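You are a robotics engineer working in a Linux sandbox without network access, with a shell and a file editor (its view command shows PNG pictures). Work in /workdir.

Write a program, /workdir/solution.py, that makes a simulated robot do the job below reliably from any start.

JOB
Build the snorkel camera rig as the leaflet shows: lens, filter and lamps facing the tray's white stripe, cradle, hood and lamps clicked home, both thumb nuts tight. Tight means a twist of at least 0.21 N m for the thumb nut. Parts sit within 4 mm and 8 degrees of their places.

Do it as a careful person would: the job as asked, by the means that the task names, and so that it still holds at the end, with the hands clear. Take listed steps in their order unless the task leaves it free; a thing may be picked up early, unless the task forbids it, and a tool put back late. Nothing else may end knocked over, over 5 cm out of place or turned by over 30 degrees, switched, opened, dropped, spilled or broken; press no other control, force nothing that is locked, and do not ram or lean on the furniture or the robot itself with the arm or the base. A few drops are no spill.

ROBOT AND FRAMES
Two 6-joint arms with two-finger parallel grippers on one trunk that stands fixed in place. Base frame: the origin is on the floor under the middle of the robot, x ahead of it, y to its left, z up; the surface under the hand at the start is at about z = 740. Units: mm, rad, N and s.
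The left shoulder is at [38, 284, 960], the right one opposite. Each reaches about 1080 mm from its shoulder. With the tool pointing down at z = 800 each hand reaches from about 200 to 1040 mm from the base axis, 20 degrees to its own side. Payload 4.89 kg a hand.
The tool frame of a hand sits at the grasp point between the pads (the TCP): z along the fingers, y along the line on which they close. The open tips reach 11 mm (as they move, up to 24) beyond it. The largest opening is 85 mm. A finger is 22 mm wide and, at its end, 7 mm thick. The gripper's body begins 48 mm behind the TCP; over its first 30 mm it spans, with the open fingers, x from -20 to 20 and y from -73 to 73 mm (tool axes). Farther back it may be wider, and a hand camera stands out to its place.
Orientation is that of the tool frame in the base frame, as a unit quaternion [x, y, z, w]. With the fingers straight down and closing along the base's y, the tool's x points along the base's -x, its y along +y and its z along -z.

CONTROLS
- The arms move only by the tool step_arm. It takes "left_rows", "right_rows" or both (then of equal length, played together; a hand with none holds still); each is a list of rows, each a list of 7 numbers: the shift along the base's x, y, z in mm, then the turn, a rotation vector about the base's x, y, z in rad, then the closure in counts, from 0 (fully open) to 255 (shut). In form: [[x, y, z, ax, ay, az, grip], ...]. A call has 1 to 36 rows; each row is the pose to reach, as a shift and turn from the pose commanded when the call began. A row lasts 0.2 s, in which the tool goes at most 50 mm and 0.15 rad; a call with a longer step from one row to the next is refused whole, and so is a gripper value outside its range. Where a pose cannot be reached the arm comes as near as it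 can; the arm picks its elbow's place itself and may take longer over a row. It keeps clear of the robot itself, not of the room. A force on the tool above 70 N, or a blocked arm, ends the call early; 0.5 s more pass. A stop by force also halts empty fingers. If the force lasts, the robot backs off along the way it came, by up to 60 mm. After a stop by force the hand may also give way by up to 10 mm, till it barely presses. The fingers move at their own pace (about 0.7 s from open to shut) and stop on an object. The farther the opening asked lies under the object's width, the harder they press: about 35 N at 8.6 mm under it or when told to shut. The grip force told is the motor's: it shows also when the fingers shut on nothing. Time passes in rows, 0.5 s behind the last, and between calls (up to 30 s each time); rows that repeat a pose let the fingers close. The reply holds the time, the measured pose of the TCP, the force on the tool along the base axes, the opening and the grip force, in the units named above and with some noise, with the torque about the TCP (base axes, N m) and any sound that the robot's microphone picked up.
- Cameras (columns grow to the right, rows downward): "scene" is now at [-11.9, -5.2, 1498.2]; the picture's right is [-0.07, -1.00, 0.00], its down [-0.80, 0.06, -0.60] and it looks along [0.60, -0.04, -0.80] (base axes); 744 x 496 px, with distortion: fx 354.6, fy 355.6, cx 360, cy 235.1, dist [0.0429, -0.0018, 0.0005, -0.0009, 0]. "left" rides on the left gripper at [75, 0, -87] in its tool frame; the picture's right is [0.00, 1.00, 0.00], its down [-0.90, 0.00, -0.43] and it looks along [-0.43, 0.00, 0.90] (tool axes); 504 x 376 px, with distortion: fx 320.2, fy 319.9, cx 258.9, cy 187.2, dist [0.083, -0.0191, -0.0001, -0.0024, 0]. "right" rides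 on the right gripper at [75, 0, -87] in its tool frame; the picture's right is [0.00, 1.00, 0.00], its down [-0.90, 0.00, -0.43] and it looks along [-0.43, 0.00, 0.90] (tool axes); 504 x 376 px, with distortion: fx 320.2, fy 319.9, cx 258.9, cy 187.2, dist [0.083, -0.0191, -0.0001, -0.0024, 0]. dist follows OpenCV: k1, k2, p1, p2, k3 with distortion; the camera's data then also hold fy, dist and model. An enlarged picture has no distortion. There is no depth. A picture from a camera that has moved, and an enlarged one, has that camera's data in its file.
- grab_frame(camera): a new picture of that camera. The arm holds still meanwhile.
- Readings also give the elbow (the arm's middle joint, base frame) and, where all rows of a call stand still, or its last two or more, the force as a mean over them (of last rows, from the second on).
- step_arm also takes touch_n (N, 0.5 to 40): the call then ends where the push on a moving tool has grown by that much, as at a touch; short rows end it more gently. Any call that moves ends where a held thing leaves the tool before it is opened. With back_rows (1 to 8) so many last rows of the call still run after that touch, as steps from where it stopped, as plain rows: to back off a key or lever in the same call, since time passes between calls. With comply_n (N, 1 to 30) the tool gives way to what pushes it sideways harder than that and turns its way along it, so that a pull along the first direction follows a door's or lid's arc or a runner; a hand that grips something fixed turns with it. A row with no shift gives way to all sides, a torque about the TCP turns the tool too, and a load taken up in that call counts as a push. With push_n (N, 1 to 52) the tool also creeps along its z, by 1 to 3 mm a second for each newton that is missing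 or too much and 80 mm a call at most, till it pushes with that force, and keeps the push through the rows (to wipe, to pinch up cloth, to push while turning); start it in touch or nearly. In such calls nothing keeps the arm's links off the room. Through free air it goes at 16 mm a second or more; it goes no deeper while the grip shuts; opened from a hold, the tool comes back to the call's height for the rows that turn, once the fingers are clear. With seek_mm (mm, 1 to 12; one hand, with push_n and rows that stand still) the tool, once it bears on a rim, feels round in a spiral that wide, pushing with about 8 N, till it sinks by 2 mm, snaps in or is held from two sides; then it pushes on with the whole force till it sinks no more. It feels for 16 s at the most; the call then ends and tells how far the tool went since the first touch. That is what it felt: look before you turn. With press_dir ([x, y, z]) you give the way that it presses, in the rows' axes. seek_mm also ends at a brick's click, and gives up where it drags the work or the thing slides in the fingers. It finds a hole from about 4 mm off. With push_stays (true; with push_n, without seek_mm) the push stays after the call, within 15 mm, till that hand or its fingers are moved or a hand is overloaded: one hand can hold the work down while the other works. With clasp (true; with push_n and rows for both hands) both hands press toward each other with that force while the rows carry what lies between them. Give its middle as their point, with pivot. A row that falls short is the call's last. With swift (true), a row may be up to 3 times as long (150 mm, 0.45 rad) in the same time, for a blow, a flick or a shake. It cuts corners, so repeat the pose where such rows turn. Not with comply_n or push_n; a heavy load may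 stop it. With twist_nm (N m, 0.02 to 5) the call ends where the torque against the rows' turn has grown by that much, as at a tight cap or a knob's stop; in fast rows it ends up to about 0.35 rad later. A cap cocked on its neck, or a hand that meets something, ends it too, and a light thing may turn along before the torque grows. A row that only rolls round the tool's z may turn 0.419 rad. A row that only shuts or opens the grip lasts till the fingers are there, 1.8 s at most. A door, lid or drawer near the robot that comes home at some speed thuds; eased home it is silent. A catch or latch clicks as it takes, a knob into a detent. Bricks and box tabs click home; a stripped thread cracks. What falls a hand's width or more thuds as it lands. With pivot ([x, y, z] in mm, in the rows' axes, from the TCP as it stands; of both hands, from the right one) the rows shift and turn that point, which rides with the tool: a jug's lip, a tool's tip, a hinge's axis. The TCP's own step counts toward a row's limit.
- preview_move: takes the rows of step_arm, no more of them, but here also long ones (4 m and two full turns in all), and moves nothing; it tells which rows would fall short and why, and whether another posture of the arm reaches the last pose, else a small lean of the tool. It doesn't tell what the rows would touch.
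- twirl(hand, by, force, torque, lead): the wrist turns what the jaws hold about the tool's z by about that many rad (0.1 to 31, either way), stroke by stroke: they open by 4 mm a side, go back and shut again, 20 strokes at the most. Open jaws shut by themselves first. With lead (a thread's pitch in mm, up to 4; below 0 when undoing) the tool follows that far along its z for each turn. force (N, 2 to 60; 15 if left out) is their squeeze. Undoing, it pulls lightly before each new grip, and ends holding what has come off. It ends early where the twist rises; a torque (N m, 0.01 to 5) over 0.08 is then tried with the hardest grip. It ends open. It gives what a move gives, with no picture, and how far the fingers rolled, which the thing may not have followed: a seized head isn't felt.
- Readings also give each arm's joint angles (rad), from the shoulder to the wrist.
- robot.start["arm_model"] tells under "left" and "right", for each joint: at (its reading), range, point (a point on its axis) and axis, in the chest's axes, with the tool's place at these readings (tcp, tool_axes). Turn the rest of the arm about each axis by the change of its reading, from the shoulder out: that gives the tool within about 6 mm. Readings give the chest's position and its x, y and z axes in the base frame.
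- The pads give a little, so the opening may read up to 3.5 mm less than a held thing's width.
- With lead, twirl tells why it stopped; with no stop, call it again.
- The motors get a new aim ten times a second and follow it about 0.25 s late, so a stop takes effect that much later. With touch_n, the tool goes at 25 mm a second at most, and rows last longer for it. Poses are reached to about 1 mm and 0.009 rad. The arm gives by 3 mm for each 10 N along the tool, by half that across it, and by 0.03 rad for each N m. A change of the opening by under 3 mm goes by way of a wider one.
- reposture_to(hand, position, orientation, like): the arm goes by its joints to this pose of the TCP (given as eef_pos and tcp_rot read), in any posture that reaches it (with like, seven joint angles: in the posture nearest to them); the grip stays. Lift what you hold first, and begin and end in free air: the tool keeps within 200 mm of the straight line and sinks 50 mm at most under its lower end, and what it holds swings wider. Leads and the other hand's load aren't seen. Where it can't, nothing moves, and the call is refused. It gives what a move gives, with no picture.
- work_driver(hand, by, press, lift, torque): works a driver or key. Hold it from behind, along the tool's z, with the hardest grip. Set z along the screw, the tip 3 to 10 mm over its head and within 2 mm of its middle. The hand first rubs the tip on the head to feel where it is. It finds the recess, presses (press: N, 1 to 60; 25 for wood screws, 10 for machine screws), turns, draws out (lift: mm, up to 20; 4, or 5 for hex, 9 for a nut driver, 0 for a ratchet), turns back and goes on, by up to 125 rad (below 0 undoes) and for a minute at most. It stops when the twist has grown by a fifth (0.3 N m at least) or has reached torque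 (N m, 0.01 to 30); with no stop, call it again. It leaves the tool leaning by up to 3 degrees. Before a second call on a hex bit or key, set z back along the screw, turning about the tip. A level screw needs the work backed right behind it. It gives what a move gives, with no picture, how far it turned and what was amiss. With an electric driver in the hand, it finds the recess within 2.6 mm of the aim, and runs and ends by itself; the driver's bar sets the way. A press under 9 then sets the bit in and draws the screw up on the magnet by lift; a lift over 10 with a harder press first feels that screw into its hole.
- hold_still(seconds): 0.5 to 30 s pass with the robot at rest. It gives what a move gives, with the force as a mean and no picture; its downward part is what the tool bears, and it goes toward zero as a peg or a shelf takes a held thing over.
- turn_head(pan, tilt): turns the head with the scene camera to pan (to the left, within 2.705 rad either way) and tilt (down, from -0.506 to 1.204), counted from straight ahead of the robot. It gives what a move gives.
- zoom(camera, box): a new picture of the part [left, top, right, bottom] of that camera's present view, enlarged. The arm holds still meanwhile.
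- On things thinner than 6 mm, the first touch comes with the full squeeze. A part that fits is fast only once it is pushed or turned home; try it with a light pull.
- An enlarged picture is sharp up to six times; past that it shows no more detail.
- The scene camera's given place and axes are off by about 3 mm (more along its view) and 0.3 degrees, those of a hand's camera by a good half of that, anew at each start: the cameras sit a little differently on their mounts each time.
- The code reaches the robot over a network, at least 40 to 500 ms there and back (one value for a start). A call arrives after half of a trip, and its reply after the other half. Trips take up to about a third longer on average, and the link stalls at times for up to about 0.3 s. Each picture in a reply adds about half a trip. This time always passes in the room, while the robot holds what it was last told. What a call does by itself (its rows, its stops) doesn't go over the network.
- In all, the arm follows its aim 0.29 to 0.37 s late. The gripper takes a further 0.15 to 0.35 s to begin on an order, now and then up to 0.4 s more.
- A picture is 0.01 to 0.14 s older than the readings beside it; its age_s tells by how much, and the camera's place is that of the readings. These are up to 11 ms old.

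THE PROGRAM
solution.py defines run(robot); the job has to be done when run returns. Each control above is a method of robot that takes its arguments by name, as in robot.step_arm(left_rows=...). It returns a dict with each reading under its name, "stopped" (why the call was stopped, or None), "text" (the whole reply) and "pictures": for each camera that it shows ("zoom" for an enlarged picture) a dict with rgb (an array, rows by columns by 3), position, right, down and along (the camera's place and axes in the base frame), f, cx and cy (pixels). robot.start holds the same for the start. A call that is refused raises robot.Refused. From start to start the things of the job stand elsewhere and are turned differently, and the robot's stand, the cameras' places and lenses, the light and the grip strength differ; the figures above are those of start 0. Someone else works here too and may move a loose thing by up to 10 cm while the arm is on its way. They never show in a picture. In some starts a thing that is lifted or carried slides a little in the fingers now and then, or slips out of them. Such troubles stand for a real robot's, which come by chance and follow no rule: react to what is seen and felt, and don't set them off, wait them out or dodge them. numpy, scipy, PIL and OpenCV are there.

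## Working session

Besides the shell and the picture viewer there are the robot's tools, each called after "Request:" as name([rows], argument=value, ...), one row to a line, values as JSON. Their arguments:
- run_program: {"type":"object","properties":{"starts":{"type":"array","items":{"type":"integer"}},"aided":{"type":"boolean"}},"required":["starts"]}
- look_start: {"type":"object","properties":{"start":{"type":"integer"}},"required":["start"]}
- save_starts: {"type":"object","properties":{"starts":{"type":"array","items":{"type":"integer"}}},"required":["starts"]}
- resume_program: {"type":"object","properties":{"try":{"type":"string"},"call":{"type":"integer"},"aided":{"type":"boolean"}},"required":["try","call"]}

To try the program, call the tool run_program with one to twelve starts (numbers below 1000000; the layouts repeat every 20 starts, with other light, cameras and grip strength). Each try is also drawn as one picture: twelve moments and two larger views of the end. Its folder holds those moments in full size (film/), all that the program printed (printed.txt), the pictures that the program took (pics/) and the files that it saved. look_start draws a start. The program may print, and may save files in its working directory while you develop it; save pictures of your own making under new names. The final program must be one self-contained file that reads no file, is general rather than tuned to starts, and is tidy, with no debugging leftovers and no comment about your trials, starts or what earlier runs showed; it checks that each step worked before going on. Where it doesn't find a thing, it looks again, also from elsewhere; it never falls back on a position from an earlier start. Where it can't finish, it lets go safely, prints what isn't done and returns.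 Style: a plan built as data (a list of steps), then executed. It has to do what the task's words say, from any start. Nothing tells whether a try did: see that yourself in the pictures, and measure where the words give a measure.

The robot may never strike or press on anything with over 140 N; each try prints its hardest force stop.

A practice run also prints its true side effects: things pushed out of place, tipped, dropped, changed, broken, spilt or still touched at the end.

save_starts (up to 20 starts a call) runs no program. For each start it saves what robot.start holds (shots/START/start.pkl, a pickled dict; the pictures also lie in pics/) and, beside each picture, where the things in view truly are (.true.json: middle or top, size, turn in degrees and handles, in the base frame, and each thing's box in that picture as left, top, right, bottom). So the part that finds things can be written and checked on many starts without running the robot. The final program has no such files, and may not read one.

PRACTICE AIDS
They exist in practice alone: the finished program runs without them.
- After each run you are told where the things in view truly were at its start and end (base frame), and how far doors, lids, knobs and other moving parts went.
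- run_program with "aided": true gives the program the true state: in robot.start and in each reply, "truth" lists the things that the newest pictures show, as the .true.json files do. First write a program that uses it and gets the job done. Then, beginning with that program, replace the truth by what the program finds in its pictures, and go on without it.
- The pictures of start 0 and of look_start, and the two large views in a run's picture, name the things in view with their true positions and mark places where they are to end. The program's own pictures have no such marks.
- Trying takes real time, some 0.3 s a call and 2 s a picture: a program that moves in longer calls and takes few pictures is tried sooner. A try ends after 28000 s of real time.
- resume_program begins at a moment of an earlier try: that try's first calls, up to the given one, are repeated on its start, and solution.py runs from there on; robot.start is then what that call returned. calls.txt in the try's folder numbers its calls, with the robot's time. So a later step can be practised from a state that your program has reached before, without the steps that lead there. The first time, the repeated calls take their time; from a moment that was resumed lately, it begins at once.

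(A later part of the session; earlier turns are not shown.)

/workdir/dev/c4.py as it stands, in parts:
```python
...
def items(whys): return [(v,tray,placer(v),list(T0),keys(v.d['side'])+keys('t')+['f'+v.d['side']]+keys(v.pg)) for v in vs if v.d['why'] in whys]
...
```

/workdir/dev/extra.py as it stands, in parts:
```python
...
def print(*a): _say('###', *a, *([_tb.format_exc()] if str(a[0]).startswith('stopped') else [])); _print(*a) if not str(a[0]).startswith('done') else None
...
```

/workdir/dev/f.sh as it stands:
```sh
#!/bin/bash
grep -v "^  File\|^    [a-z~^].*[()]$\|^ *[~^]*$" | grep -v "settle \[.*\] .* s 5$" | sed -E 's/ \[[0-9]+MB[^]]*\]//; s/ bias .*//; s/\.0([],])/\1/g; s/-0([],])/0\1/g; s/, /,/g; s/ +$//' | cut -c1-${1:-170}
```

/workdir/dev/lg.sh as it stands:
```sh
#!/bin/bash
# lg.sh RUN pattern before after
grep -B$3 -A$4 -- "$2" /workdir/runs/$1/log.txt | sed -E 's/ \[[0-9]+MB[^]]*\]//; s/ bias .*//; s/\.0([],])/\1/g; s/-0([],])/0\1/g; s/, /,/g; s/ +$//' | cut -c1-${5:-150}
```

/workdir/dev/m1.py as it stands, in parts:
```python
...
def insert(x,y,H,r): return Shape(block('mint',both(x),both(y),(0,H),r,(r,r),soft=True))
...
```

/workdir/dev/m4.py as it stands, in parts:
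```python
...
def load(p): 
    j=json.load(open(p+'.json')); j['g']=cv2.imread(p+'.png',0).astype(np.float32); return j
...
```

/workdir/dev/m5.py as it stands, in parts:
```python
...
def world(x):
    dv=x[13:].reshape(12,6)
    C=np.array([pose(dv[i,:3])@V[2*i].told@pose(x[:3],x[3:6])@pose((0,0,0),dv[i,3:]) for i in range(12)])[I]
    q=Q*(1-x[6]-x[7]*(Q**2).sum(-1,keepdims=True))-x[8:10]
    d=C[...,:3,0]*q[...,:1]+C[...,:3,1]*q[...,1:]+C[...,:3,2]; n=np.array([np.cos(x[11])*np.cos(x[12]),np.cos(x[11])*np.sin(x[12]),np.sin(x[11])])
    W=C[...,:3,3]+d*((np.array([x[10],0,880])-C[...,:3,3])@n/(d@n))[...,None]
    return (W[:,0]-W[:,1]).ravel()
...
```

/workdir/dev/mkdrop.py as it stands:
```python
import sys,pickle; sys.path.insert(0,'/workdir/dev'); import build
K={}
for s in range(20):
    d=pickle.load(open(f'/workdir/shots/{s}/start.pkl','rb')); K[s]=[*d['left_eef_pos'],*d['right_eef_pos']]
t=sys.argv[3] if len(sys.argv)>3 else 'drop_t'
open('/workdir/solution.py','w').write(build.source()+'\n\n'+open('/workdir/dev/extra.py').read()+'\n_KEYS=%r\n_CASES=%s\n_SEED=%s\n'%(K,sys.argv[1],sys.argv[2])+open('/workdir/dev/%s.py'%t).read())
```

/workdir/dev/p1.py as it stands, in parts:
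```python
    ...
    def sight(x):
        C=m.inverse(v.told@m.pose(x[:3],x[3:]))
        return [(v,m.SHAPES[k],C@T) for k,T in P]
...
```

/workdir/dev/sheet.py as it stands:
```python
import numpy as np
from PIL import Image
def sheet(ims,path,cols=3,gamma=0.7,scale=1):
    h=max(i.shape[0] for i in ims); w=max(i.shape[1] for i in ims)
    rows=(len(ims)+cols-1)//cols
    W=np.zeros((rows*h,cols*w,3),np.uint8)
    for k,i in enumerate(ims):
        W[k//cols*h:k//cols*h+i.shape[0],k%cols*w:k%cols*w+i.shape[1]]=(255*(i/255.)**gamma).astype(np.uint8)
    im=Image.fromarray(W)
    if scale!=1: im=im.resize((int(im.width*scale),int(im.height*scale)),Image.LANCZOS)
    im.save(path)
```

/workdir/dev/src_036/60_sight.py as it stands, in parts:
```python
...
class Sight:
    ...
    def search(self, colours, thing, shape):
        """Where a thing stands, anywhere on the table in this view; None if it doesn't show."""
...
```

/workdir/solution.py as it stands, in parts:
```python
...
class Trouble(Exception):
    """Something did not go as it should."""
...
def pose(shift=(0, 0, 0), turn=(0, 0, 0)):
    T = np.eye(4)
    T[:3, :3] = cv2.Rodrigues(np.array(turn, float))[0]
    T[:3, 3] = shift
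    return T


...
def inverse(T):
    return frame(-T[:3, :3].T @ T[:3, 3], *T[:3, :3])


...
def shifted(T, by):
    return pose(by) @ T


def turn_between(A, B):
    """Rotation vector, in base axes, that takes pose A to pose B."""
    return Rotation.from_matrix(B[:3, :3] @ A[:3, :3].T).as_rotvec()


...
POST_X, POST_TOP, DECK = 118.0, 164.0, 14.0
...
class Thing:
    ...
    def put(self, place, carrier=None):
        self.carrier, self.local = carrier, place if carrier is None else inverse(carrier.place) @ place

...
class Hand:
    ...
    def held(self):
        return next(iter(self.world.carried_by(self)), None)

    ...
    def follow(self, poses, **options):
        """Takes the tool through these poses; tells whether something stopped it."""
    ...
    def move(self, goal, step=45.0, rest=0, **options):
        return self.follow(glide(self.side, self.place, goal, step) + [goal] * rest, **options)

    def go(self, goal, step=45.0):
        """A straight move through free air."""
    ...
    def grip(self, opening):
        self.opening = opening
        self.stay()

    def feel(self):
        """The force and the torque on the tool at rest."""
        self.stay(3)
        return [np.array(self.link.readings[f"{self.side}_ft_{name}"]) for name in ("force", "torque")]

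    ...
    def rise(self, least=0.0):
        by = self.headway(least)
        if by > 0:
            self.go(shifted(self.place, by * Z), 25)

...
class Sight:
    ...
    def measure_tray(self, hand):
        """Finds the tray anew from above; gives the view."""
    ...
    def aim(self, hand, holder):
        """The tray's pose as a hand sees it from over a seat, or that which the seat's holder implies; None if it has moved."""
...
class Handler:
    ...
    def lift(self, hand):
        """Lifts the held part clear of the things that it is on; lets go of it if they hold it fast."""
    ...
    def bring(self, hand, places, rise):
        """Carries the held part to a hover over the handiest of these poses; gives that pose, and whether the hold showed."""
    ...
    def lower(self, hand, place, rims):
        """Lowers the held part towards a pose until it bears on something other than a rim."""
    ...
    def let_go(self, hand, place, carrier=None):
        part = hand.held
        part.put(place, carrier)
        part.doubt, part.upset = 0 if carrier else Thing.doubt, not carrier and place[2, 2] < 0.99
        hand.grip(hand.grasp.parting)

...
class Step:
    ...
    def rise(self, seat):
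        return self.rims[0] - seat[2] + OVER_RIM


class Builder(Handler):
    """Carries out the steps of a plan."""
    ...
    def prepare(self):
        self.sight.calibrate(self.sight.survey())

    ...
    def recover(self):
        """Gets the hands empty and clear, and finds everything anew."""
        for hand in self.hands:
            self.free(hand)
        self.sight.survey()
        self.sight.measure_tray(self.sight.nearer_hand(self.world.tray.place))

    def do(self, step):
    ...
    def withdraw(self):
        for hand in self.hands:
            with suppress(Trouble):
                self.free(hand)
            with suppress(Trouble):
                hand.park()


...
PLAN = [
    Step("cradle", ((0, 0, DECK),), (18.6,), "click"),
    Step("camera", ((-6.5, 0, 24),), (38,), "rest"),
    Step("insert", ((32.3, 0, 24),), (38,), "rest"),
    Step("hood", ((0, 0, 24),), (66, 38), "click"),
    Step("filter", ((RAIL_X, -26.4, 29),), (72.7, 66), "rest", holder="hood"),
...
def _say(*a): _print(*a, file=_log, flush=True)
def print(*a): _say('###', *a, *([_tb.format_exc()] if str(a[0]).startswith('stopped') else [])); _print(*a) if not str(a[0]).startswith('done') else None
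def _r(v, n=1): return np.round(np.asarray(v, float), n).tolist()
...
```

```bash
cd /workdir && cat > dev/bars.py <<'EOF'
import re,glob,sys
for f in sorted(glob.glob('runs/%s*/log.txt'%sys.argv[1])):
    out=f.split('/')[1][9:]+': '; on=False
    for l in open(f):
        if l.startswith('=== attempt'): out+=' ['; on=True
        elif l.startswith('=== ended'): out+='%.0f]'%float(l.split()[2]); on=False
        elif l.startswith('### bar'): out+=' CAUGHT' if 'caught' in l else ' #'+l[9:30]
        elif on and ' n24 ' in l and 'touch' not in l: out+='W' if float(re.search(r'bar@\[.*?, .*?, (.*?)\]',l)[1])>150 else 'w'
        elif on and 'seek_mm' in l: out+='s'
    print(out)
EOF
python dev/bars.py 038; dev/lg.sh 038_start204 "^### bar" 26 0 | dev/f.sh 125 | grep -v "^> \|look\|settle" | head -75
```

```text
104:  [98] [WWwwww123] [98] [www120] [ww98] [WWwwww135] [ww100] [WWWws119]
109:  [98] [ww98] CAUGHT
111:  [ww100] [www99] [www98] [s98] [161] [w99] [ws98]
113:  [WWw119] [119] [97] [wws98] [98] [wwws97] [W97] [98]
116:  [W130] [wws116] CAUGHT [w120] [136] CAUGHT CAUGHT [98] [ww98] [ww98] [ws109] CAUGHT
117:  [wws98] [ws98] [WWWwww98] [ws97] [99] [ws98] [ws98] [98]
129:  [98] [160] [98] [wws97] [w96] [Wwws97] [97] [wws96]
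131:  [Ww99] [w98] [WW120] [98] [98] [130] CAUGHT [98] [Wwww97]
139:  [98] [98] [98] [98] [98] [s97] [ws98] [wws120]
202:  [97] [s97] [Www119] [100] [w98] [97] [97] [Ww98]
203:  [98] [www97] [97] [s97] [97] [Wwwww99] [97] [Www118]
204:  [98] [Wws134] CAUGHT [w98] [ws98] [99] [W130] CAUGHT [98] [97] CAUGHT
  352 699s l n3 [720.6,110.4,932.2] F [0,0,0] Ty 0.22 w 27.9 bar@[-1.15,1.23,164.78]
  353 705s l n24 [719.3,110.5,931.2] F [0,1,-2] Ty -0.08 w 27.9 bar@[-1.65,-0.33,163.09]
  354 706s l n3 [719.4,110.1,931.3] F [0,0,-3] Ty -0.11 w 27.9 bar@[-1.13,-0.19,163.4]
  355 708s l n5 [720.6,111,924.6] F [1,0,-2] Ty -0.06 w 27.9 bar@[-0.96,1.48,158.65] {'touch_n': 5}
  356 710s l n6 [720.4,110.8,909.1] F [0,0,4] Ty 0.18 w 27.9 bar@[-0.47,1.07,143.72]
  357 713s l n9 [719.9,110,901.8] F [-1,0,0] Ty 0.04 w 27.9 bar@[-1.11,-0.14,133.76]
  358 714s l n3 [719.9,110,901.8] F [-3,-1,-1] Ty 0.08 w 27.9 bar@[-1.11,-0.14,133.76]
  359 720s l n24 [719.9,109.9,901.7] F [-3,0,0] Ty 0.06 w 27.9 bar@[-1.13,0.04,133.45]
  360 722s l n3 [719.9,109.9,901.7] F [-3,0,0] Ty 0.03 w 27.9 bar@[-1.13,0.12,133.45]
  361 723s l n4 [719.9,110.4,901.6] F [0,1,-2] Ty -0.19 w 27.9 bar@[-1.07,0.04,134.32] {'touch_n': 5} TOUCH
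  362 740s l n3 [716.8,111.6,899.6] F [3,-4,0] Ty -0.05 w 27.9 bar@[-0.83,-4.27,135.14] {'push_n': 6,'seek_mm': 2.5}  {'the l
  363 742s l n2 [716.4,111.2,899.7] F [5,-2,-1] Ty 0.11 w 27.9 bar@[-0.92,-4.45,134.24]
  364 743s l n12 [716.3,111.3,899.3] F [1,-1,0] Ty -0.08 w 27.9 bar@[-0.98,-4.37,133.91] {'touch_n': 5} TOUCH
  365 744s l n11 [717.1,111.1,899.3] F [2,0,-2] Ty -0.04 w 27.9 bar@[-0.91,-2.79,133.63] {'touch_n': 5} TOUCH
=== ended 133.6
  366 746s l n30 [716.8,111.2,899.4] F [-2,0,-3] Ty -0.14 w 27.9 bar@[-1.16,-2.32,133.45] {'touch_n': 6} TOUCH
  367 747s l n3 [716.8,111.2,899.4] F [-1,0,-2] Ty -0.13 w 27.9 bar@[-1.2,-2.36,133.38]
  368 749s l n30 [716.8,111.3,900.1] F [0,-1,-4] Ty -0.19 w 27.9 bar@[-1.19,-2.39,134.3] {'touch_n': 6} TOUCH
  369 750s l n3 [716.7,111.2,899.7] F [-1,0,-4] Ty -0.14 w 27.9 bar@[-1.16,-2.35,133.75]
  370 751s l n1 [716.3,111.3,899.8] F [-4,0,-2] Ty -0.07 w 27.9 bar@[-1.08,-3.34,134.21]
     tug True
  371 753s l n1 [717.3,111.3,899.9] F [0,0,0] w 36.2
  372 754s l n3 [717.2,111.3,930.5] F [1,1,0] w 36.7
### bar: the bar is caught
--
  491 1012s l n3 [718.6,110.4,957.4] F [0,0,-1] Ty -0.12 w 28.1 bar@[-0.41,0.35,191.98]
  492 1014s l n7 [718.6,110.7,934.9] F [0,-1,-1] Ty -0.09 w 28.1 bar@[-0.67,0.74,169.55]
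  493 1016s l n6 [718.6,109.9,931.3] F [0,0,-1] Ty 0.22 w 28.1 bar@[-0.92,0.96,164.01]
  494 1018s l n3 [718.6,109.9,931.3] F [0,0,0] Ty 0.22 w 28.1 bar@[-0.92,0.96,164.01]
  495 1023s l n24 [718.3,109.7,931.3] F [0,0,-2] Ty -0.08 w 28.1 bar@[-0.92,0.55,163.66]
  496 1025s l n3 [718.2,109.6,931.3] F [0,0,-1] Ty -0.12 w 28.1 bar@[-0.86,0.34,163.6]
  497 1027s l n5 [717.7,110.7,923.4] F [-1,0,-2] Ty -0.06 w 28.1 bar@[-0.76,-0.16,157.91] {'touch_n': 5}
  498 1029s l n6 [718,110.5,907.6] F [0,-1,-2] Ty -0.10 w 28.1 bar@[-0.63,0.14,141.97]
  499 1031s l n7 [717.9,109.7,902.7] F [-1,0,-2] Ty -0.03 w 28.1 bar@[-0.81,-0.25,135.27]
  500 1032s l n3 [717.9,109.7,902.8] F [0,-1,-3] Ty 0.02 w 28.1 bar@[-0.89,-0.25,135.23]
  501 1034s l n5 [718.1,109.8,896.9] F [2,-1,-2] Ty -0.01 w 28.1 bar@[0,-0.13,131.13] {'touch_n': 5} TOUCH
  502 1036s l n2 [717.9,109.9,896.8] F [0,0,-2] Ty -0.21 w 28.1 bar@[-0.03,-0.1,131.17]
  503 1037s l n10 [717.7,109.8,895.7] F [-1,-1,-2] Ty -0.08 w 28.1 bar@[0.21,-0.38,130.35] {'touch_n': 5} TOUCH
  504 1038s l n10 [717.7,109.8,895.7] F [-1,0,-1] Ty -0.10 w 28.1 bar@[0.21,-0.38,130.35] {'touch_n': 5} TOUCH
=== ended 130.3
  505 1040s l n30 [717.8,109.7,896.4] F [-1,0,-3] Ty -0.10 w 28.1 bar@[0.32,-0.21,131.05] {'touch_n': 6} TOUCH
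  506 1041s l n3 [717.8,109.7,896.3] F [0,0,0] Ty -0.06 w 28.1 bar@[0.39,-0.21,131.09]
  507 1043s l n30 [717.8,109.7,896.8] F [-1,0,-4] Ty -0.08 w 28.1 bar@[0.32,-0.21,131.45] {'touch_n': 6} TOUCH
  508 1044s l n3 [717.8,109.7,896.8] F [-1,0,-3] Ty -0.04 w 28.1 bar@[0.35,-0.25,131.52]
  509 1045s l n1 [717.9,109.8,896.2] F [0,0,1] Ty 0.04 w 28.1 bar@[0.36,-0.11,131.13]
     tug True
  510 1047s l n1 [717.9,109.7,895.2] F [0,1,1] w 36.7
  511 1048s l n3 [717.6,109.5,925.9] F [0,0,0] w 36.7
### bar: the bar is caught
--
  585 1202s r n2 [718.7,9.2,957.4] F [1,0,-3] Ty -0.09 w 28.1 bar@[1.67,0.34,192.13]
  586 1203s r n3 [718.7,9.2,957.4] F [0,0,-2] Ty -0.06 w 28.1 bar@[1.67,0.34,192.13]
  587 1205s r n7 [718.8,8.8,935.1] F [0,0,-2] Ty -0.11 w 28.1 bar@[2.21,-0.06,169.55]
  588 1207s r n6 [718.6,10.6,930.8] F [0,0,-1] Ty -0.08 w 28.1 bar@[1.62,-0.24,163.01]
  589 1209s r n3 [718.6,10.5,930.8] F [0,-1,-2] Ty -0.09 w 28.1 bar@[1.72,-0.24,163.01]
  590 1211s r n5 [718.8,9.4,923.7] F [0,-1,-1] Ty -0.07 w 28.1 bar@[1.72,0.19,157.94] {'touch_n': 5}
  591 1213s r n6 [718.7,9.2,906.9] F [2,-1,-2] Ty -0.06 w 28.1 bar@[1.81,0.05,141.35]
  592 1215s r n6 [718.5,11,903.3] F [0,0,-2] Ty -0.08 w 28.1 bar@[1.1,-0.17,135.72]
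  593 1216s r n3 [718.5,10.9,903.4] F [1,0,-2] Ty -0.08 w 28.1 bar@[1.16,-0.13,135.89]
  594 1218s r n5 [718.8,9.2,895.5] F [0,0,-2] Ty -0.11 w 28.1 bar@[2.03,-0.13,129.53] {'touch_n': 5}
  595 1219s r n2 [718.4,8.8,896.5] F [0,0,-2] Ty -0.07 w 28.1 bar@[2.17,-0.35,131.02]
  596 1222s r n10 [718.4,8.8,862.9] F [1,1,-2] Ty -0.15 w 28.1 bar@[2.17,-0.15,97.42] {'touch_n': 5} TOUCH
=== ended 97.4
  597 1228s r n36 [718.2,9.7,911.5] F [1,3,-4] Ty -0.11 w 28.1 bar@[1.27,-0.34,146.02] {'touch_n': 6} TOUCH
  598 1230s r n3 [718.1,9.7,911.5] F [-1,3,-3] Ty -0.04 w 28.1 bar@[1.19,-0.44,146.16]
  599 1231s r n26 [718,9.7,912.6] F [0,4,-1] Ty -0.09 w 28.1 bar@[1.23,-0.5,147.19] {'touch_n': 6} TOUCH
  600 1233s r n3 [718,9.6,912.5] F [-1,3,-1] Ty -0.05 w 28.1 bar@[1.29,-0.47,147.16]
  601 1234s r n25 [718,9.7,913] F [0,1,-3] Ty -0.04 w 28.1 bar@[1.19,-0.54,147.66] {'touch_n': 6} TOUCH
  602 1236s r n3 [718,9.7,913] F [0,3,-2] Ty -0.06 w 28.1 bar@[1.19,-0.54,147.66]
  603 1242s r n26 [718.5,8.4,863.5] F [0,0,2] Ty 0.13 w 28.1 bar@[2.32,-0.23,98.52]
     tug True
  604 1244s r n1 [718.5,8.2,862.7] F [0,-1,0] w 36.5
  605 1245s r n3 [718.4,8.3,892.3] F [0,0,0] w 36.8
### bar: the bar is caught
```

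```bash
cd /workdir && cat > dev/att.sh <<'EOF'
#!/bin/bash
# att.sh RUN k : one bar attempt, short
awk "/^=== attempt $2 /{f=1} f{print} /^=== ended/{f=0}" /workdir/runs/$1/log.txt | sed -E 's/^  [0-9]+ [0-9]+s [lr] //; s/ \[[^]]*\] F/ F/; s/ w [0-9.]+ bar@/ /; s/\{.touch_n.: ([0-9]+)\}/t\1/; s/\{.push_n.*/SEEK/' | /workdir/dev/f.sh 80 | tr '\n' '|'; echo
EOF
chmod +x dev/att.sh; for a in "113 0" "113 1" "111 0" "111 2" "117 0" "104 1" "202 2" "139 7" "129 1" "116 1"; do set -- $a; dev/att.sh 038_start$1 $2; done
```

```text
=== attempt 0 [0,0,0]|n2 F [0,0,-2] Ty -0.13 [1.12,1.72,188.69]|n3 F [0,0,-1] Ty -0.05 [1.12,1.72,188.69]|n6 F [0,0,-2] Ty -0.11 [1.02,-0.08,169.69]|n7 F [0,0,0] Ty 0.21 [1.86,0.83,166.66]|n3 F [0,0,0] Ty 0.24 [1.88,0.93,166.63]|n24 F [0,0,0] Ty 0.23 [2.7,0.06,165.29]|n3 F [0,0,0] Ty 0.22 [2.7,0.06,165.29]|n24 F [0,2,-2] Ty -0.31 [1.62,0.19,164.6]|n3 F [0,3,-2] Ty -0.25 [1.62,0.19,164.6]|n6 F [-1,0,-2] Ty -0.15 [1.68,0.49,158.32] t5|n6 F [-4,-1,-1] Ty -0.04 [0.57,1.15,141.08]|n5 F [-3,0,1] Ty 0.24 [0.48,1.15,136.72]|n3 F [-3,0,1] Ty 0.25 [0.48,1.15,136.72]|n24 F [-2,1,-2] Ty 0.05 [0.98,1.29,136.08]|n3 F [-3,1,-1] Ty 0.05 [0.98,1.29,136.08]|n6 F [-5,0,1] Ty 0.18 [0.74,1.06,131.35] t5|n2 F [-1,0,0] Ty 0.19 [0.93,0.92,131.01]|n11 F [-2,-1,-3] Ty -0.06 [0.67,0.98,119.08] t5 TOUCH|n8 F [-1,1,-2] Ty 0.19 [0.59,0.88,119.04] t5 TOUCH|=== ended 119.0|
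=== attempt 1 [0.59,-0.42,-0.28]|n2 F [0,0,-1] Ty -0.07 [-0.24,1.18,193.19]|n3 F [-1,-1,-2] Ty -0.12 [-0.31,0.98,193.15]|n8 F [0,0,-2] Ty -0.09 [-1.51,0.78,167.55]|n4 F [0,1,-2] Ty -0.11 [-1.29,0.88,164.4]|n3 F [0,0,-2] Ty -0.02 [-1.19,0.88,164.4]|n6 F [0,-1,-2] Ty -0.09 [-1.02,1.17,158.54] t5|n6 F [0,1,-3] Ty -0.11 [-0.77,0.94,140.52]|n5 F [0,0,-2] Ty -0.10 [-0.79,0.56,136.8]|n3 F [0,-1,-2] Ty -0.15 [-0.69,0.66,136.8]|n6 F [0,0,-2] Ty -0.16 [-1.27,1.29,129.92] t5|n2 F [1,0,-1] Ty -0.10 [-1.17,1.12,129.82]|n11 F [1,-4,-3] Ty 0.27 [-0.03,1.11,119.67] t5 TOUCH|n9 F [-1,1,-3] Ty 0.27 [-0.14,1.11,118.99] t5 TOUCH|=== ended 119.0|
=== attempt 0 [0,0,0]|n2 F [0,0,-2] Ty -0.08 [-1.3,0.27,191.44]|n3 F [0,1,-2] Ty -0.12 [-1.18,0.34,191.54]|n7 F [-1,0,-3] Ty -0.08 [-0.8,0.71,169]|n6 F [0,0,-2] Ty -0.08 [-0.92,0.68,163.44]|n3 F [0,0,-3] Ty -0.11 [-1.01,0.71,163.54]|n5 F [-2,-1,-2] Ty -0.03 [-0.59,0.36,158.67] t5|n6 F [-2,-1,-2] Ty -0.11 [-1.61,0.35,141.06]|n6 F [-2,0,1] Ty 0.31 [-0.36,0.53,136.91]|n3 F [-1,1,0] Ty 0.32 [-0.36,0.53,136.81]|n24 F [-1,1,0] Ty 0.33 [-0.51,0.57,136.26]|n3 F [0,0,0] Ty 0.22 [-0.51,0.57,136.26]|n24 F [0,0,-2] Ty -0.15 [-0.58,0.62,135.25]|n3 F [-1,1,-2] Ty -0.13 [-0.55,0.99,135.45]|n5 F [-2,-2,-1] Ty -0.06 [-0.77,0.85,129.86] t5|n2 F [-2,0,-2] Ty -0.15 [-1.51,0.86,130.48]|n10 F [0,0,-1] Ty -0.10 [-1.34,1.22,99.96] t5 TOUCH|n3 F [-1,-1,-2] Ty -0.09 [-1.74,0.94,99.74] t5 TOUCH|=== ended 99.7|
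=== attempt 2 [0,0,0]|n2 F [0,0,-2] Ty -0.11 [-0.34,0.7,191.08]|n3 F [0,0,-2] Ty -0.11 [-0.34,0.7,191.08]|n7 F [-1,0,-2] Ty -0.07 [-0.45,1.12,169.87]|n7 F [0,0,-2] Ty -0.10 [-0.23,0.26,162.75]|n3 F [-2,-1,-3] Ty -0.22 [-0.24,0.17,163.14]|n5 F [-1,-1,-2] Ty -0.09 [-0.02,0.81,158.91] t5|n6 F [-1,0,-1] Ty -0.02 [0.21,0.79,140.97]|n5 F [0,2,1] Ty 0.38 [0.02,0.95,136.71]|n3 F [-1,2,0] Ty 0.34 [-0.02,0.91,136.63]|n24 F [0,1,0] Ty 0.28 [-0.08,0.82,136.34]|n3 F [0,0,0] Ty 0.20 [-0.08,0.82,136.34]|n24 F [-1,1,0] Ty 0.01 [-0.02,0.77,135.72]|n3 F [1,0,-2] Ty 0.07 [0.06,0.76,135.87]|n24 F [1,1,-2] Ty -0.17 [0.11,0.77,135.13]|n3 F [0,0,-2] Ty -0.19 [0.11,0.77,135.13]|n5 F [-2,0,-2] Ty -0.16 [-0.16,0.71,130.47] t5|n2 F [-1,0,-3] Ty -0.19 [-0.13,0.67,130.54]|n10 F [0,-1,-2] Ty -0.14 [-0.04,0.82,98.22] t5 TOUCH|=== ended 98.2|
=== attempt 0 [0,0,0]|n2 F [0,0,-2] Ty -0.09 [0.02,0.32,189.61]|n3 F [0,0,-3] Ty -0.07 [0.16,0.37,189.55]|n7 F [1,0,-3] Ty -0.11 [0.33,-0.74,168.91]|n5 F [1,0,-3] Ty -0.12 [-0.16,-0.73,163.02]|n3 F [2,-1,-2] Ty -0.10 [-0.31,-0.61,163.09]|n5 F [2,-1,-2] Ty -0.06 [-0.03,-1.18,158.91] t5|n6 F [1,-1,-2] Ty -0.07 [0.31,-0.92,141.11]|n5 F [2,1,1] Ty 0.37 [0.89,-0.57,136.67]|n3 F [3,1,2] Ty 0.34 [0.79,-0.44,136.57]|n24 F [2,0,0] Ty 0.25 [0.26,-0.8,136.47]|n3 F [1,0,0] Ty 0.22 [0.26,-0.8,136.57]|n24 F [0,0,-2] Ty -0.10 [0.83,-0.75,135.27]|n3 F [0,0,-2] Ty -0.09 [0.74,-0.86,135.37]|n5 F [1,0,-3] Ty -0.09 [0.23,-0.69,134.18] t5 TOUCH|n3 F [2,1,-1] Ty 0.02 [-1.03,-1.05,98.47] SEEK|n2 F [0,1,2] Ty 0.27 [-1.02,-1.43,98.63]|n3 F [0,1,-1] Ty -0.10 [-0.81,-1.55,97.77] t5 TOUCH|=== ended 97.8|
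=== attempt 1 [0.64,0.34,-1.82]|n2 F [1,-1,-2] Ty -0.10 [-1.09,-0.15,192.24]|n3 F [1,0,-2] Ty -0.14 [-1.09,-0.05,192.24]|n7 F [0,0,-2] Ty -0.07 [-1.24,-0.46,169.03]|n5 F [0,0,1] Ty 0.39 [-0.94,0.19,165.12]|n3 F [-1,0,0] Ty 0.39 [-0.92,0.18,164.98]|n24 F [0,-1,-1] Ty 0.25 [-0.96,-0.23,164.61]|n3 F [1,0,1] Ty 0.24 [-0.96,-0.23,164.61]|n24 F [-2,0,-2] Ty -0.14 [-1.13,-0.61,163.33]|n3 F [-2,1,-3] Ty -0.21 [-1.43,-0.61,163.73]|n6 F [-2,0,-2] Ty -0.05 [-1.06,-0.87,158.3] t5|n6 F [-3,0,-1] Ty 0.06 [-0.67,-0.23,141.07]|n5 F [-3,0,-2] Ty 0.09 [-1.11,-0.75,136.14]|n3 F [-2,0,-1] Ty 0.10 [-1.11,-0.75,136.14]|n24 F [-2,0,-1] Ty 0.08 [-0.77,-0.79,136.01]|n3 F [-1,1,-1] Ty 0.08 [-0.77,-0.79,136.11]|n24 F [-2,-1,-1] Ty 0.11 [-0.39,-0.83,135.8]|n3 F [-2,-1,0] Ty 0.12 [-0.39,-0.83,135.9]|n24 F [-2,0,-1] Ty 0.07 [-0.02,-0.56,135.54]|n3 F [-2,-1,-2] Ty 0.02 [-0.02,-0.56,135.54]|n24 F [-2,-1,-2] Ty -0.04 [-0.45,-0.45,134.82]|n3 F [-2,0,-1] Ty -0.06 [-0.49,-0.72,135.05]|n5 F [-1,0,-3] Ty -0.19 [-0.93,-0.08,130.57] t5|n2 F [-3,0,-3] Ty -0.25 [-0.89,0.06,130.54]|n10 F [-3,-2,-1] Ty -0.06 [-0.27,0.01,127.57] t5 TOUCH|n10 F [-3,-1,-2] Ty -0.04 [-0.28,-0.06,123.36] t5 TOUCH|n9 F [-3,0,-1] Ty 0.03 [0.02,-0.25,122.86] t5 TOUCH|=== ended 122.9|
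=== attempt 2 [0,0,0]|n2 F [0,0,-2] Ty -0.09 [-1.38,0.67,193.28]|n3 F [0,0,-1] Ty -0.08 [-1.38,0.67,193.18]|n8 F [0,0,-2] Ty -0.09 [-0.71,-0.15,167.63]|n4 F [1,0,0] Ty 0.33 [0.19,0.01,166.36]|n3 F [0,0,0] Ty 0.32 [0.15,0.1,166.19]|n24 F [-2,0,-2] Ty -0.04 [0.41,-0.27,164.29]|n3 F [-1,-1,-2] Ty -0.08 [0.41,-0.27,164.29]|n6 F [-3,0,-2] Ty 0.00 [-1.1,-0.03,159.32] t5|n6 F [-3,-1,-2] Ty 0.01 [0.1,0.29,140.66]|n5 F [-2,2,0] Ty 0.20 [-0.36,0.36,135.73]|n3 F [-3,1,0] Ty 0.21 [-0.4,0.4,135.65]|n24 F [-4,-1,0] Ty 0.18 [-0.08,0.43,135.3]|n3 F [-2,1,0] Ty 0.18 [-0.05,0.5,135.28]|n24 F [-3,1,-1] Ty 0.06 [-0.56,0.51,135.18]|n3 F [-4,1,-1] Ty 0.05 [-0.56,0.51,135.08]|n5 F [-2,0,-1] Ty -0.03 [-1.01,0.47,130.95] t5|n2 F [-1,1,-1] Ty 0.03 [-0.93,0.29,130.92]|n10 F [0,-4,-3] Ty -0.06 [-0.24,0.32,119.44] t5 TOUCH|n8 F [0,-3,-1] Ty 0.17 [-0.32,0.26,119.17] t5 TOUCH|=== ended 119.2|
=== attempt 7 [0.77,0.16,-0.12]|n2 F [0,0,-1] Ty -0.13 [-0.19,0.02,192.23]|n3 F [2,-1,-1] Ty -0.12 [-0.19,0.02,192.23]|n7 F [0,-1,-2] Ty -0.11 [-0.99,0.07,169.05]|n5 F [0,-2,-1] Ty -0.04 [-0.61,-0.28,162.98]|n3 F [0,-2,-3] Ty -0.09 [-0.61,-0.18,162.98]|n5 F [0,-4,-3] Ty -0.03 [-0.59,-0.02,158.41] t5|n6 F [2,-8,-1] Ty 0.01 [-0.82,-0.19,142.48]|n7 F [1,-4,0] Ty 0.33 [-0.81,-0.04,135.76]|n3 F [0,-4,0] Ty 0.33 [-0.77,-0.12,135.43]|n24 F [-1,-3,-2] Ty 0.10 [-1.13,-0.12,134.32]|n3 F [-1,-2,-1] Ty 0.09 [-1.13,-0.02,134.32]|n24 F [-1,-3,-1] Ty 0.05 [-1.27,0.19,134.65]|n3 F [-1,-3,-2] Ty -0.01 [-1.27,0.19,134.75]|n5 F [0,0,-2] Ty 0.06 [-1.25,0.31,134.28] t5 TOUCH|n4 F [0,0,0] Ty 0.04 [-1.11,0.73,135.17] t5 TOUCH|n3 F [0,0,0] Ty 0.10 [0.27,0.53,122.94] SEEK|n2 F [-1,2,-3] Ty 0.17 [0.04,0.52,120.73]|n8 F [1,0,-4] Ty -0.10 [0.27,0.58,120.18] t5 TOUCH|n8 F [0,-2,-4] Ty -0.13 [0.27,0.66,120.06] t5 TOUCH|=== ended 120.1|
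=== attempt 1 [-0.32,0.73,-0.09]|n2 F [0,0,-2] Ty -0.07 [0.98,0.53,190.68]|n3 F [0,0,-2] Ty -0.06 [0.98,0.53,190.68]|n7 F [0,0,-3] Ty -0.12 [0.04,0.01,169.12]|n6 F [0,0,-2] Ty -0.09 [0.08,-0.35,164.68]|n3 F [0,0,-2] Ty -0.10 [0.08,-0.29,164.77]|n6 F [-1,-1,-2] Ty -0.11 [-0.57,-0.88,160.07] t5 TOUCH|n2 F [0,-2,2] Ty -0.41 [-0.11,-1.37,160.24] t5|=== ended 160.2|
=== attempt 1 [-0.56,-0.77,1.5]|n2 F [0,0,-2] Ty -0.11 [0.53,-0.42,191.42]|n3 F [0,0,-1] Ty -0.09 [0.53,-0.42,191.42]|n7 F [0,0,-2] Ty -0.10 [1.63,2.58,170.42]|n8 F [0,1,-2] Ty -0.08 [1.07,1.74,162.33]|n3 F [0,0,-1] Ty -0.10 [1.02,1.79,162.16]|n5 F [2,-1,2] Ty -0.35 [1.27,1.48,160.49] t5|n2 F [3,-2,2] Ty -0.28 [1.01,0.55,158.62] t5|n6 F [0,1,2] Ty 0.35 [1.29,-0.15,141.13]|n4 F [0,4,3] Ty 0.26 [0.57,-0.28,136.83]|n3 F [-1,4,3] Ty 0.30 [0.57,-0.28,136.83]|n24 F [-1,0,-1] Ty 0.11 [0.01,-0.38,135.32]|n3 F [-1,0,0] Ty 0.11 [0.01,-0.38,135.32]|n24 F [-1,1,-3] Ty -0.17 [0.57,-0.45,133.71]|n3 F [0,0,-3] Ty -0.14 [0.57,-0.45,133.71]|n5 F [-2,0,-2] Ty 0.00 [0.98,-0.71,133.11] t5 TOUCH|n3 F [0,0,1] Ty -0.16 [0.08,-0.62,126.83] SEEK|n2 F [0,-3,-1] Ty -0.23 [0.58,-0.86,128.52]|n10 F [4,-1,-2] Ty 0.07 [0.63,-0.6,128.94] t5 TOUCH|n11 F [0,1,-12] Ty -0.13 [0.26,-1.79,116.25] t5 TOUCH|n7 F [-2,2,-3] Ty 0.00 [0.18,-1.83,116.2] t5 TOUCH|=== ended 116.2|
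```

```bash
cd /workdir && python - <<'EOF'
import re,glob,collections
H=collections.defaultdict(collections.Counter)
for f in sorted(sum([glob.glob('runs/%s*/log.txt'%a) for a in '025 029 030 031 032 033 035 037 038'.split()],[])):
    for l in open(f):
        g=re.search(r"(\w+)@\[.*?, .*?, (.*?)\] \{'touch_n': 5\} TOUCH",l)
        if g and g[1] in ('bar','weight','grip','float'): H[g[1]+('38' if '038' in f else '37' if '037' in f else '')*(g[1]=='bar')][int(round(float(g[2])/2)*2)]+=1
for k in H: print(k,' '.join('%d:%d'%x for x in sorted(H[k].items())))
EOF
python dev/q6.py 2>&1 | tail -1; cat dev/q6.py | head -20; grep -n "look" runs/038_start113/log.txt | sed -n 55,66p
```

```text
weight 0:1 2:4 4:2 14:124 16:10 18:3 20:2 22:2 30:4 36:1 44:1 46:1 48:2 50:1 56:1 62:1 72:1 92:1 118:1 126:1 136:76 138:1 146:1 148:1 162:3 164:27 166:3
grip 0:5 2:3 6:2 8:2 14:1 26:111 28:20 30:5 32:7 36:5 38:4 40:2 42:2 44:4 46:4 48:1 50:3 52:7 54:2 58:4 60:1 62:1 64:2 70:1 72:1 74:1 78:1 84:1 86:1 88:1 98:2 102:3 104:1 108:1 114:1 116:3 130:2 136:99 138:7 142:1 144:2 146:2 150:2 158:1 162:1 164:27 166:2
bar 0:3 2:6 4:4 96:1 98:34 100:4 102:4 104:2 106:1 110:2 112:2 118:1 120:16 122:3 126:1 130:2 132:2 134:1 136:19 138:4 140:2 142:1 152:1 156:1 160:1 162:5 164:3
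float 0:2 22:1 26:1 108:47 122:2 126:1 136:65 144:1 148:1 150:1 152:1 154:1 164:8
bar37 -2:1 0:4 2:4 120:3 122:3 124:1 126:1 128:1 130:3 132:1 134:12 136:6 138:2 142:3 144:5 146:5 148:1 154:2 160:2 162:1
bar38 2:10 96:8 98:59 100:8 102:2 106:1 110:2 116:2 118:3 120:15 122:1 124:4 126:1 128:3 130:7 132:8 134:21 136:4 160:2 162:3 164:1
ValueError: max() iterable argument is empty
"""plain sheet of saved views: q6.py RUN:n RUN:n ..."""
import sys,pickle; sys.path.insert(0,'dev')
import sheet,numpy as np
ims=[]
for a in sys.argv[1:]:
    r,n=a.split(':'); ims.append((255*(pickle.load(open('runs/%s/v%04d.pkl'%(r,int(n)),'rb'))['rgb']/255)**.8).astype(np.uint8))
sheet.sheet(ims,'pics/q5.png',3,1)
420:  240 look measure_hold bias [0.2, 1.1, 1.2]
426:  241 look aim bias [0.2, 1.0, 1.2]
446:  259 look measure_tray bias [-0.1, -0.5, 0.0]
452:  262 look inspect bias [-0.1, 0.6, 1.1]
454:  264 look inspect bias [-0.0, 0.9, 1.5]
456:  266 look inspect bias [-0.4, 0.6, 1.5]
462:  268 look confirm bias [-0.3, 0.7, 1.3]
467:  271 look confirm bias [-0.3, 0.5, 1.1]
477:  278 look measure_tray bias [0.1, 0.8, 1.2]
484:  280 look locate bias [0.1, 0.7, 1.4]
490:  283 look confirm bias [-0.0, 0.7, 1.3]
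500:  290 look measure_hold bias [-0.2, 0.7, 1.6]
```

```bash
cd /workdir && awk '/^> seat .* bar|^> pick bar/{f=1} f' runs/038_start113/log.txt | grep -A4 "look measure_hold" | grep -v "^--\|aim\|tray" | head -16 | cut -c1-110; python - <<'EOF'
import re,pickle,numpy as np,sys
sys.path.insert(0,'dev'); import sheet
t=open('runs/038_start113/log.txt').read(); t=t[t.index('> pick bar'):]
ns=[int(n) for n in re.findall(r'(\d+) look measure_hold',t)][:3]
ims=[pickle.load(open('runs/038_start113/v%04d.pkl'%(n+1),'rb'))['rgb'] for n in ns]
sheet.sheet(ims,'pics/q5.png',3,1)
EOF
```

```text
  317 look measure_hold bias [-0.4, -0.2, -0.3]
     settle ['bar'] d [1.22, 0.74, -0.23] [-0.001, 0.009, -0.0] share 0.82 s 5
     settle ['bar'] d [1.22, -1.63, -0.23] [-0.002, 0.009, -0.086] share 0.82 s 5
     settle ['bar'] d [-4.32, 1.73, -0.23] [-0.002, 0.009, -0.085] share 0.82 s 5
     settle ['bar'] d [0.57, 0.39, -0.16] [-0.001, 0.002, 0.0] share 0.75 s 0.4
  344 look measure_hold bias [0.0, -0.6, -0.5]
     settle ['bar'] d [-1.86, -0.22, 0.25] [0.009, -0.007, -0.01] share 0.81 s 5
     settle ['bar'] d [-8.47, -3.62, 0.25] [0.01, -0.007, -0.125] share 0.81 s 5
     settle ['bar'] d [8.16, -1.33, 0.38] [0.011, -0.008, -0.116] share 0.27 s 5
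     settle ['bar'] d [-0.63, -0.14, 0.19] [0.009, -0.006, -0.002] share 0.81 s 0.4
  365 look measure_hold bias [-0.5, -0.7, -0.1]
     settle ['bar'] d [-4.84, -0.96, -0.36] [-0.002, -0.008, -0.088] share 0.74 s 5
     settle ['bar'] d [-7.92, 1.74, -0.36] [-0.002, -0.008, -0.175] share 0.74 s 5
     settle ['bar'] d [14.62, -1.83, -0.35] [-0.002, 0.0, -0.091] share 0.20 s 5
     settle ['bar'] d [-0.35, -0.1, -0.13] [-0.008, 0.004, -0.006] share 0.64 s 0.4
  367 look measure_hold bias [-0.3, -0.3, -0.2]Traceback (most recent call last):
  File "<stdin>", line 5, in <module>
FileNotFoundError: [Errno 2] No such file or directory: 'runs/038_start113/v0366.pkl'
```

View /workdir/pics/q5.png

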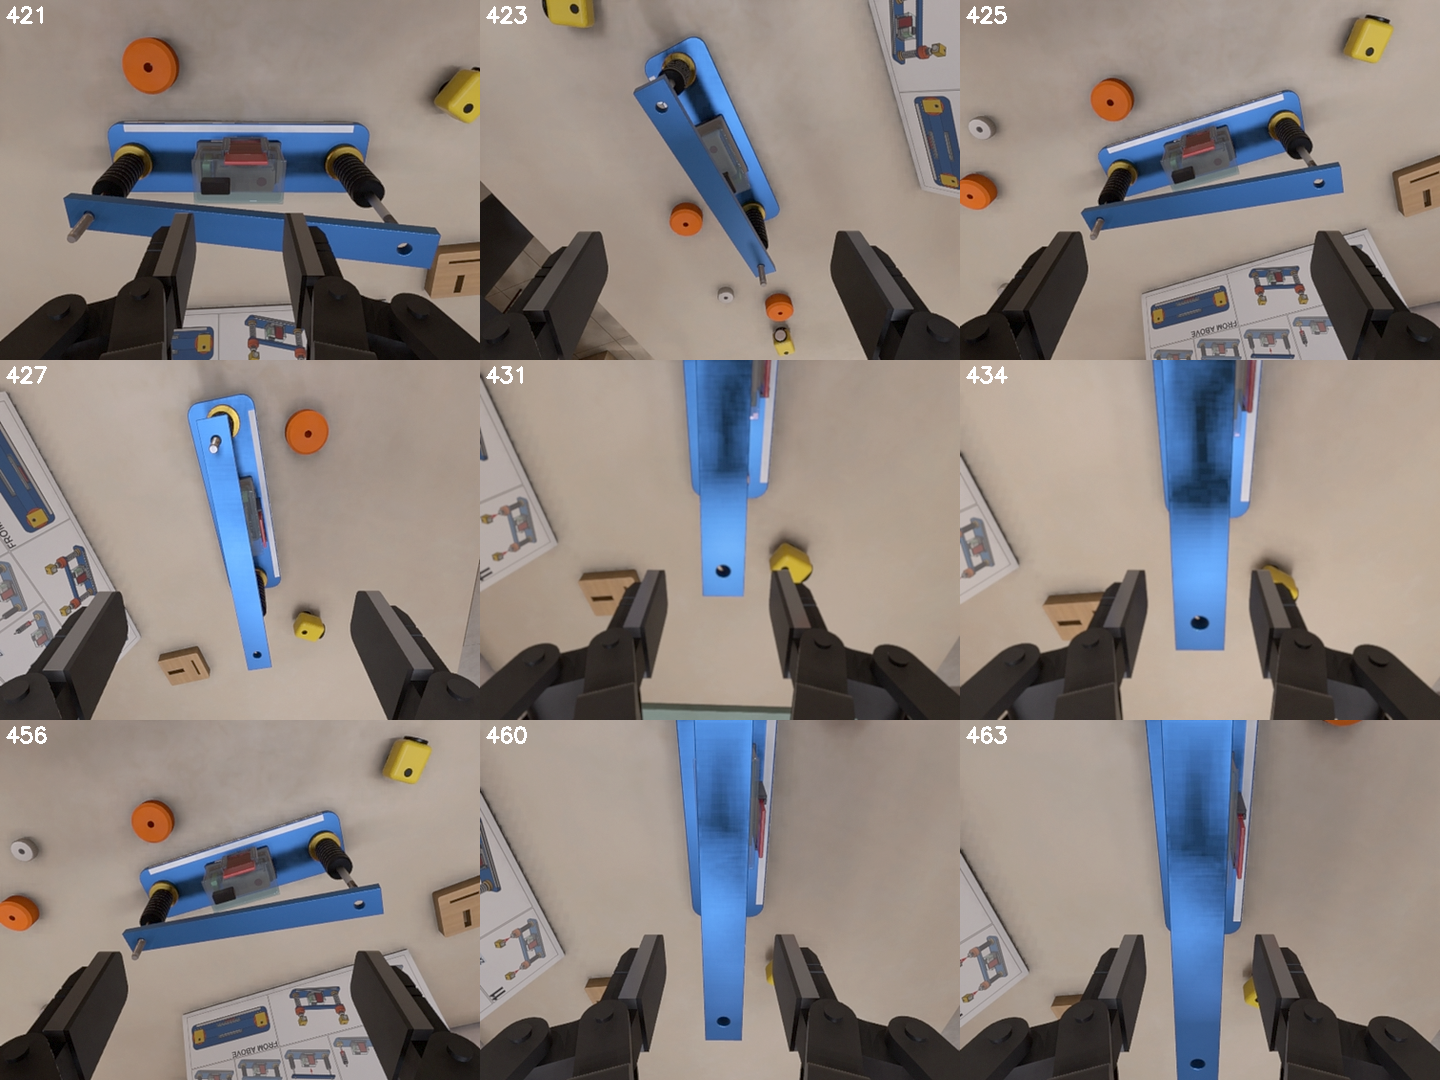

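```bash
cd /workdir && grep -h -m1 "since the" runs/038_start113/log.txt | cut -c100-420; cat > dev/bias.py <<'EOF'
import re,glob,collections,sys,numpy as np
np.set_printoptions(precision=2,suppress=True,linewidth=150)
S=collections.defaultdict(list);Fs=collections.defaultdict(list)
for f in sorted(sum([glob.glob('runs/%s*/log.txt'%a) for a in sys.argv[1:]],[])):
    yaw=None; clean=False
    for l in open(f):
        g=re.search(r"\('tray', \[.*?, .*?, .*?, (.*?)\]",l)
        if g: yaw=np.radians(float(g[1])); R=np.array([[np.cos(yaw),np.sin(yaw)],[-np.sin(yaw),np.cos(yaw)]])
        if l.startswith('=== attempt'): clean=int(l.split()[2])%2==0
        g=re.search(r"s ([lr]) n\d+ \[(.*?)\] F \[(.*?)\].* (\w+)@\[(.*?)\]",l)
        if not g: continue
        p=np.array(eval(g[5]))
        h=re.search(r"first touch[^:]*: \[(.*?)\]",l)
        if h and 'seek' in l:
            d=np.array(eval(h[1]))
            if abs(last[2]-136)<2 or abs(last[2]-164)<2: S[g[4]].append([*R@d[:2],*d[:2],np.sign(p[0])*(R@d[:2])[0]])
        if g[4]=='bar' and clean and 139.5<p[2]<143 and 'touch' not in l:
            Fs[f[5:-8]+g[1]].append(R@np.array(eval(g[3]))[:2]); clean=False
        last=p
for k in S: a=np.array(S[k]); print(k,len(a),'tray xy, base xy, outward',a.mean(0),a.std(0))
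for k in Fs: print(k,'Fx',np.round(np.array(Fs[k])[:,0]),'Fy',np.round(np.array(Fs[k])[:,1]))
EOF
python dev/bias.py 025 029 033 035 038
```

```text
sh_n': 6, 'seek_mm': 2.5}  {'the right tool went since the first touch': [-0.1, 1.4, -79.8]}
weight 63 tray xy, base xy, outward [-0.14 -0.29  0.58  0.09 -0.24] [0.84 1.2  0.95 1.   0.82]
grip 82 tray xy, base xy, outward [ 0.18 -0.5  -0.03 -0.13 -0.08] [1.01 1.06 1.16 1.02 1.02]
float 51 tray xy, base xy, outward [-0.18 -0.23 -0.24 -0.05 -0.08] [0.67 0.8  0.74 0.76 0.69]
bar 35 tray xy, base xy, outward [-0.3  -0.15 -0.03  0.4   0.29] [1.13 0.85 0.93 1.05 1.14]
lamp 17 tray xy, base xy, outward [-0.19 -0.25 -0.04 -0.04  0.  ] [0.6  0.78 0.75 0.71 0.63]
nut 8 tray xy, base xy, outward [ 0.68  0.6  -0.96 -1.04  0.91] [1.3  2.13 2.03 0.97 1.15]
038_start104l Fx [-1. -0.  0.  0.] Fy [ 0. -1.  0.  1.]
038_start109r Fx [0.] Fy [-1.]
038_start111r Fx [ 0. -0.  0.] Fy [-2. -1.  0.]
038_start113l Fx [1. 0. 1. 0.] Fy [-4.  0. -0.  0.]
038_start116r Fx [-0.  0. -0.] Fy [-1.  0. -2.]
038_start117l Fx [-1. -1.  1.  0.] Fy [-1. -1.  0.  0.]
038_start129r Fx [0. 0. 1. 1.] Fy [ 0.  0. -2. -1.]
038_start131r Fx [ 0. -3. -0.] Fy [ 0.  1. -1.]
038_start131l Fx [0.] Fy [0.]
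038_start139l Fx [-1.  1.  0. -1.] Fy [ 0. -1.  0. -1.]
038_start202l Fx [-0.  1. -1.  0.] Fy [ 1. -3. -0. -1.]
038_start203r Fx [-0.  0.  0.  0.] Fy [-1.  0.  0.  0.]
038_start204l Fx [-0. -0.  0.] Fy [-1. -1.  0.]
038_start204r Fx [0.] Fy [0.]
```

```bash
cd /workdir
cat > dev/bar_t3.py <<'EOF'
# experiment: ways of threading the bar, each from a fresh hold
def _variant(B, hand, place, rims, v):
    bar = hand.held; L = B.world.level
    def tool(near, far, k=0, r=0, sw=0):
        a = k * 2 * np.pi / 14
        return (shifted(place, (L + near - place[2, 3]) * Z) @ pose((POST_X + r * np.cos(a), r * np.sin(a), 0), (0, (far - near) / 236, sw * np.sin(k * np.pi / 3) / 0.87))
                @ inverse(bar.local @ pose(POST_X * X)))
    def lever(): return hand.feel()[1] @ place[:3, 1]
    h = bar.place[2, 3] - L
    hand.go(tool(h, h)); base = lever(); T = []
    for rim in rims:
        hand.go(tool(rim + 4, rim + 4), 4)
        n = 72 if rim < 150 else 36
        if v in (0, 1):
            r, sw = (1.1, 0.016) if v == 0 else (1.7, 0.012)
            hand.follow([tool(z, z, k + 1, r * min(1, (n - 1 - k) / 4), sw) for k, z in enumerate(np.linspace(rim + 2, rim - 4.5, n))])
        else:
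            hand.follow([tool(rim + 3, z, k + 1, 1.1, 0.016) for k, z in enumerate(np.linspace(rim + 2, rim - 5, n // 2))])
            T.append(lever() - base)
            hand.follow([tool(z, rim - 5, k + 1, 1.3 * min(1, (n // 2 - 1 - k) / 4), 0.008) for k, z in enumerate(np.linspace(rim + 2, rim - 4, n // 2))])
        T.append(lever() - base)
        t = hand.move(tool(rim - 9, rim - 9), 1.5, touch_n=5)
        T.append(lever() - base)
        if rim > 150 and abs(T[-1]) > 0.25: _say('=== T', _r(T, 2)); return
    _say('=== T', _r(T, 2))
    B.lower(hand, shifted(place, (bar.place - place)[:3, 3] * (1, 1, 0)), [])
def run(robot):
    B = Builder(robot); B.prepare(); rng = np.random.default_rng(int(robot.start['left_eef_pos'][0] * 10) + _SEED)
    seat = B.seat; count = [0]
    def seat2(hand, step, st):
        tray = B.world.tray
        while step.kind == 'bar' and count[0] < 30:
            k = count[0]; count[0] += 1
            place, shown = B.bring(hand, [tray.place @ pose(st)], step.rise(st))
            local, seen = inverse(tray.place) @ place, B.sight.aim(hand, None)
            if seen is not None:
                err = rng.uniform(-1, 1, 3) * (0.7, 0.7, 1.5)
                _say('=== attempt', k, _r(err, 2))
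                _variant(B, hand, seen @ local @ pose((err[0], (err[1] + err[2]) / 2, 0), (err[1] - err[2]) / 236 * Z), step.rims, k % 3)
                z = (inverse(tray.place) @ hand.held.place)[2, 3]; bar = hand.held
                _say('=== ended %.1f' % z)
                if z < 104:
                    B.let_go(hand, seen @ local); hand.grip(0); bar.put(shifted(hand.place @ inverse(hand.grasp.tool), 0 * Z), hand)
                    off = inverse(hand.place) @ seen @ local @ hand.grasp.tool
                    bar.put(hand.place @ pose(off[:3, 3] * (1, 0, 1), turn_between(np.eye(4), off) * Y) @ inverse(hand.grasp.tool), hand)
                B.lift(hand)
                if z >= 104: raise Trouble('again')
            B.sight.measure_tray(hand)
        seat(hand, step, st)
    B.seat = seat2
    for step in PLAN[:8] + 4 * [PLAN[7]]:
        try: B.attempts.clear(); B.do(step); _say('=== done', step.kind)
        except Stuck as e:
            _say('=== stuck'); B.world.caution = 1
            with suppress(Trouble): B.recover()
    B.withdraw()
EOF
python dev/mkdrop.py "[]" 1 bar_t3; sed -i "s/_print(\*a) if not str(a\[0\]).startswith('done') else None/None/" solution.py
```

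```text
(no output)
```

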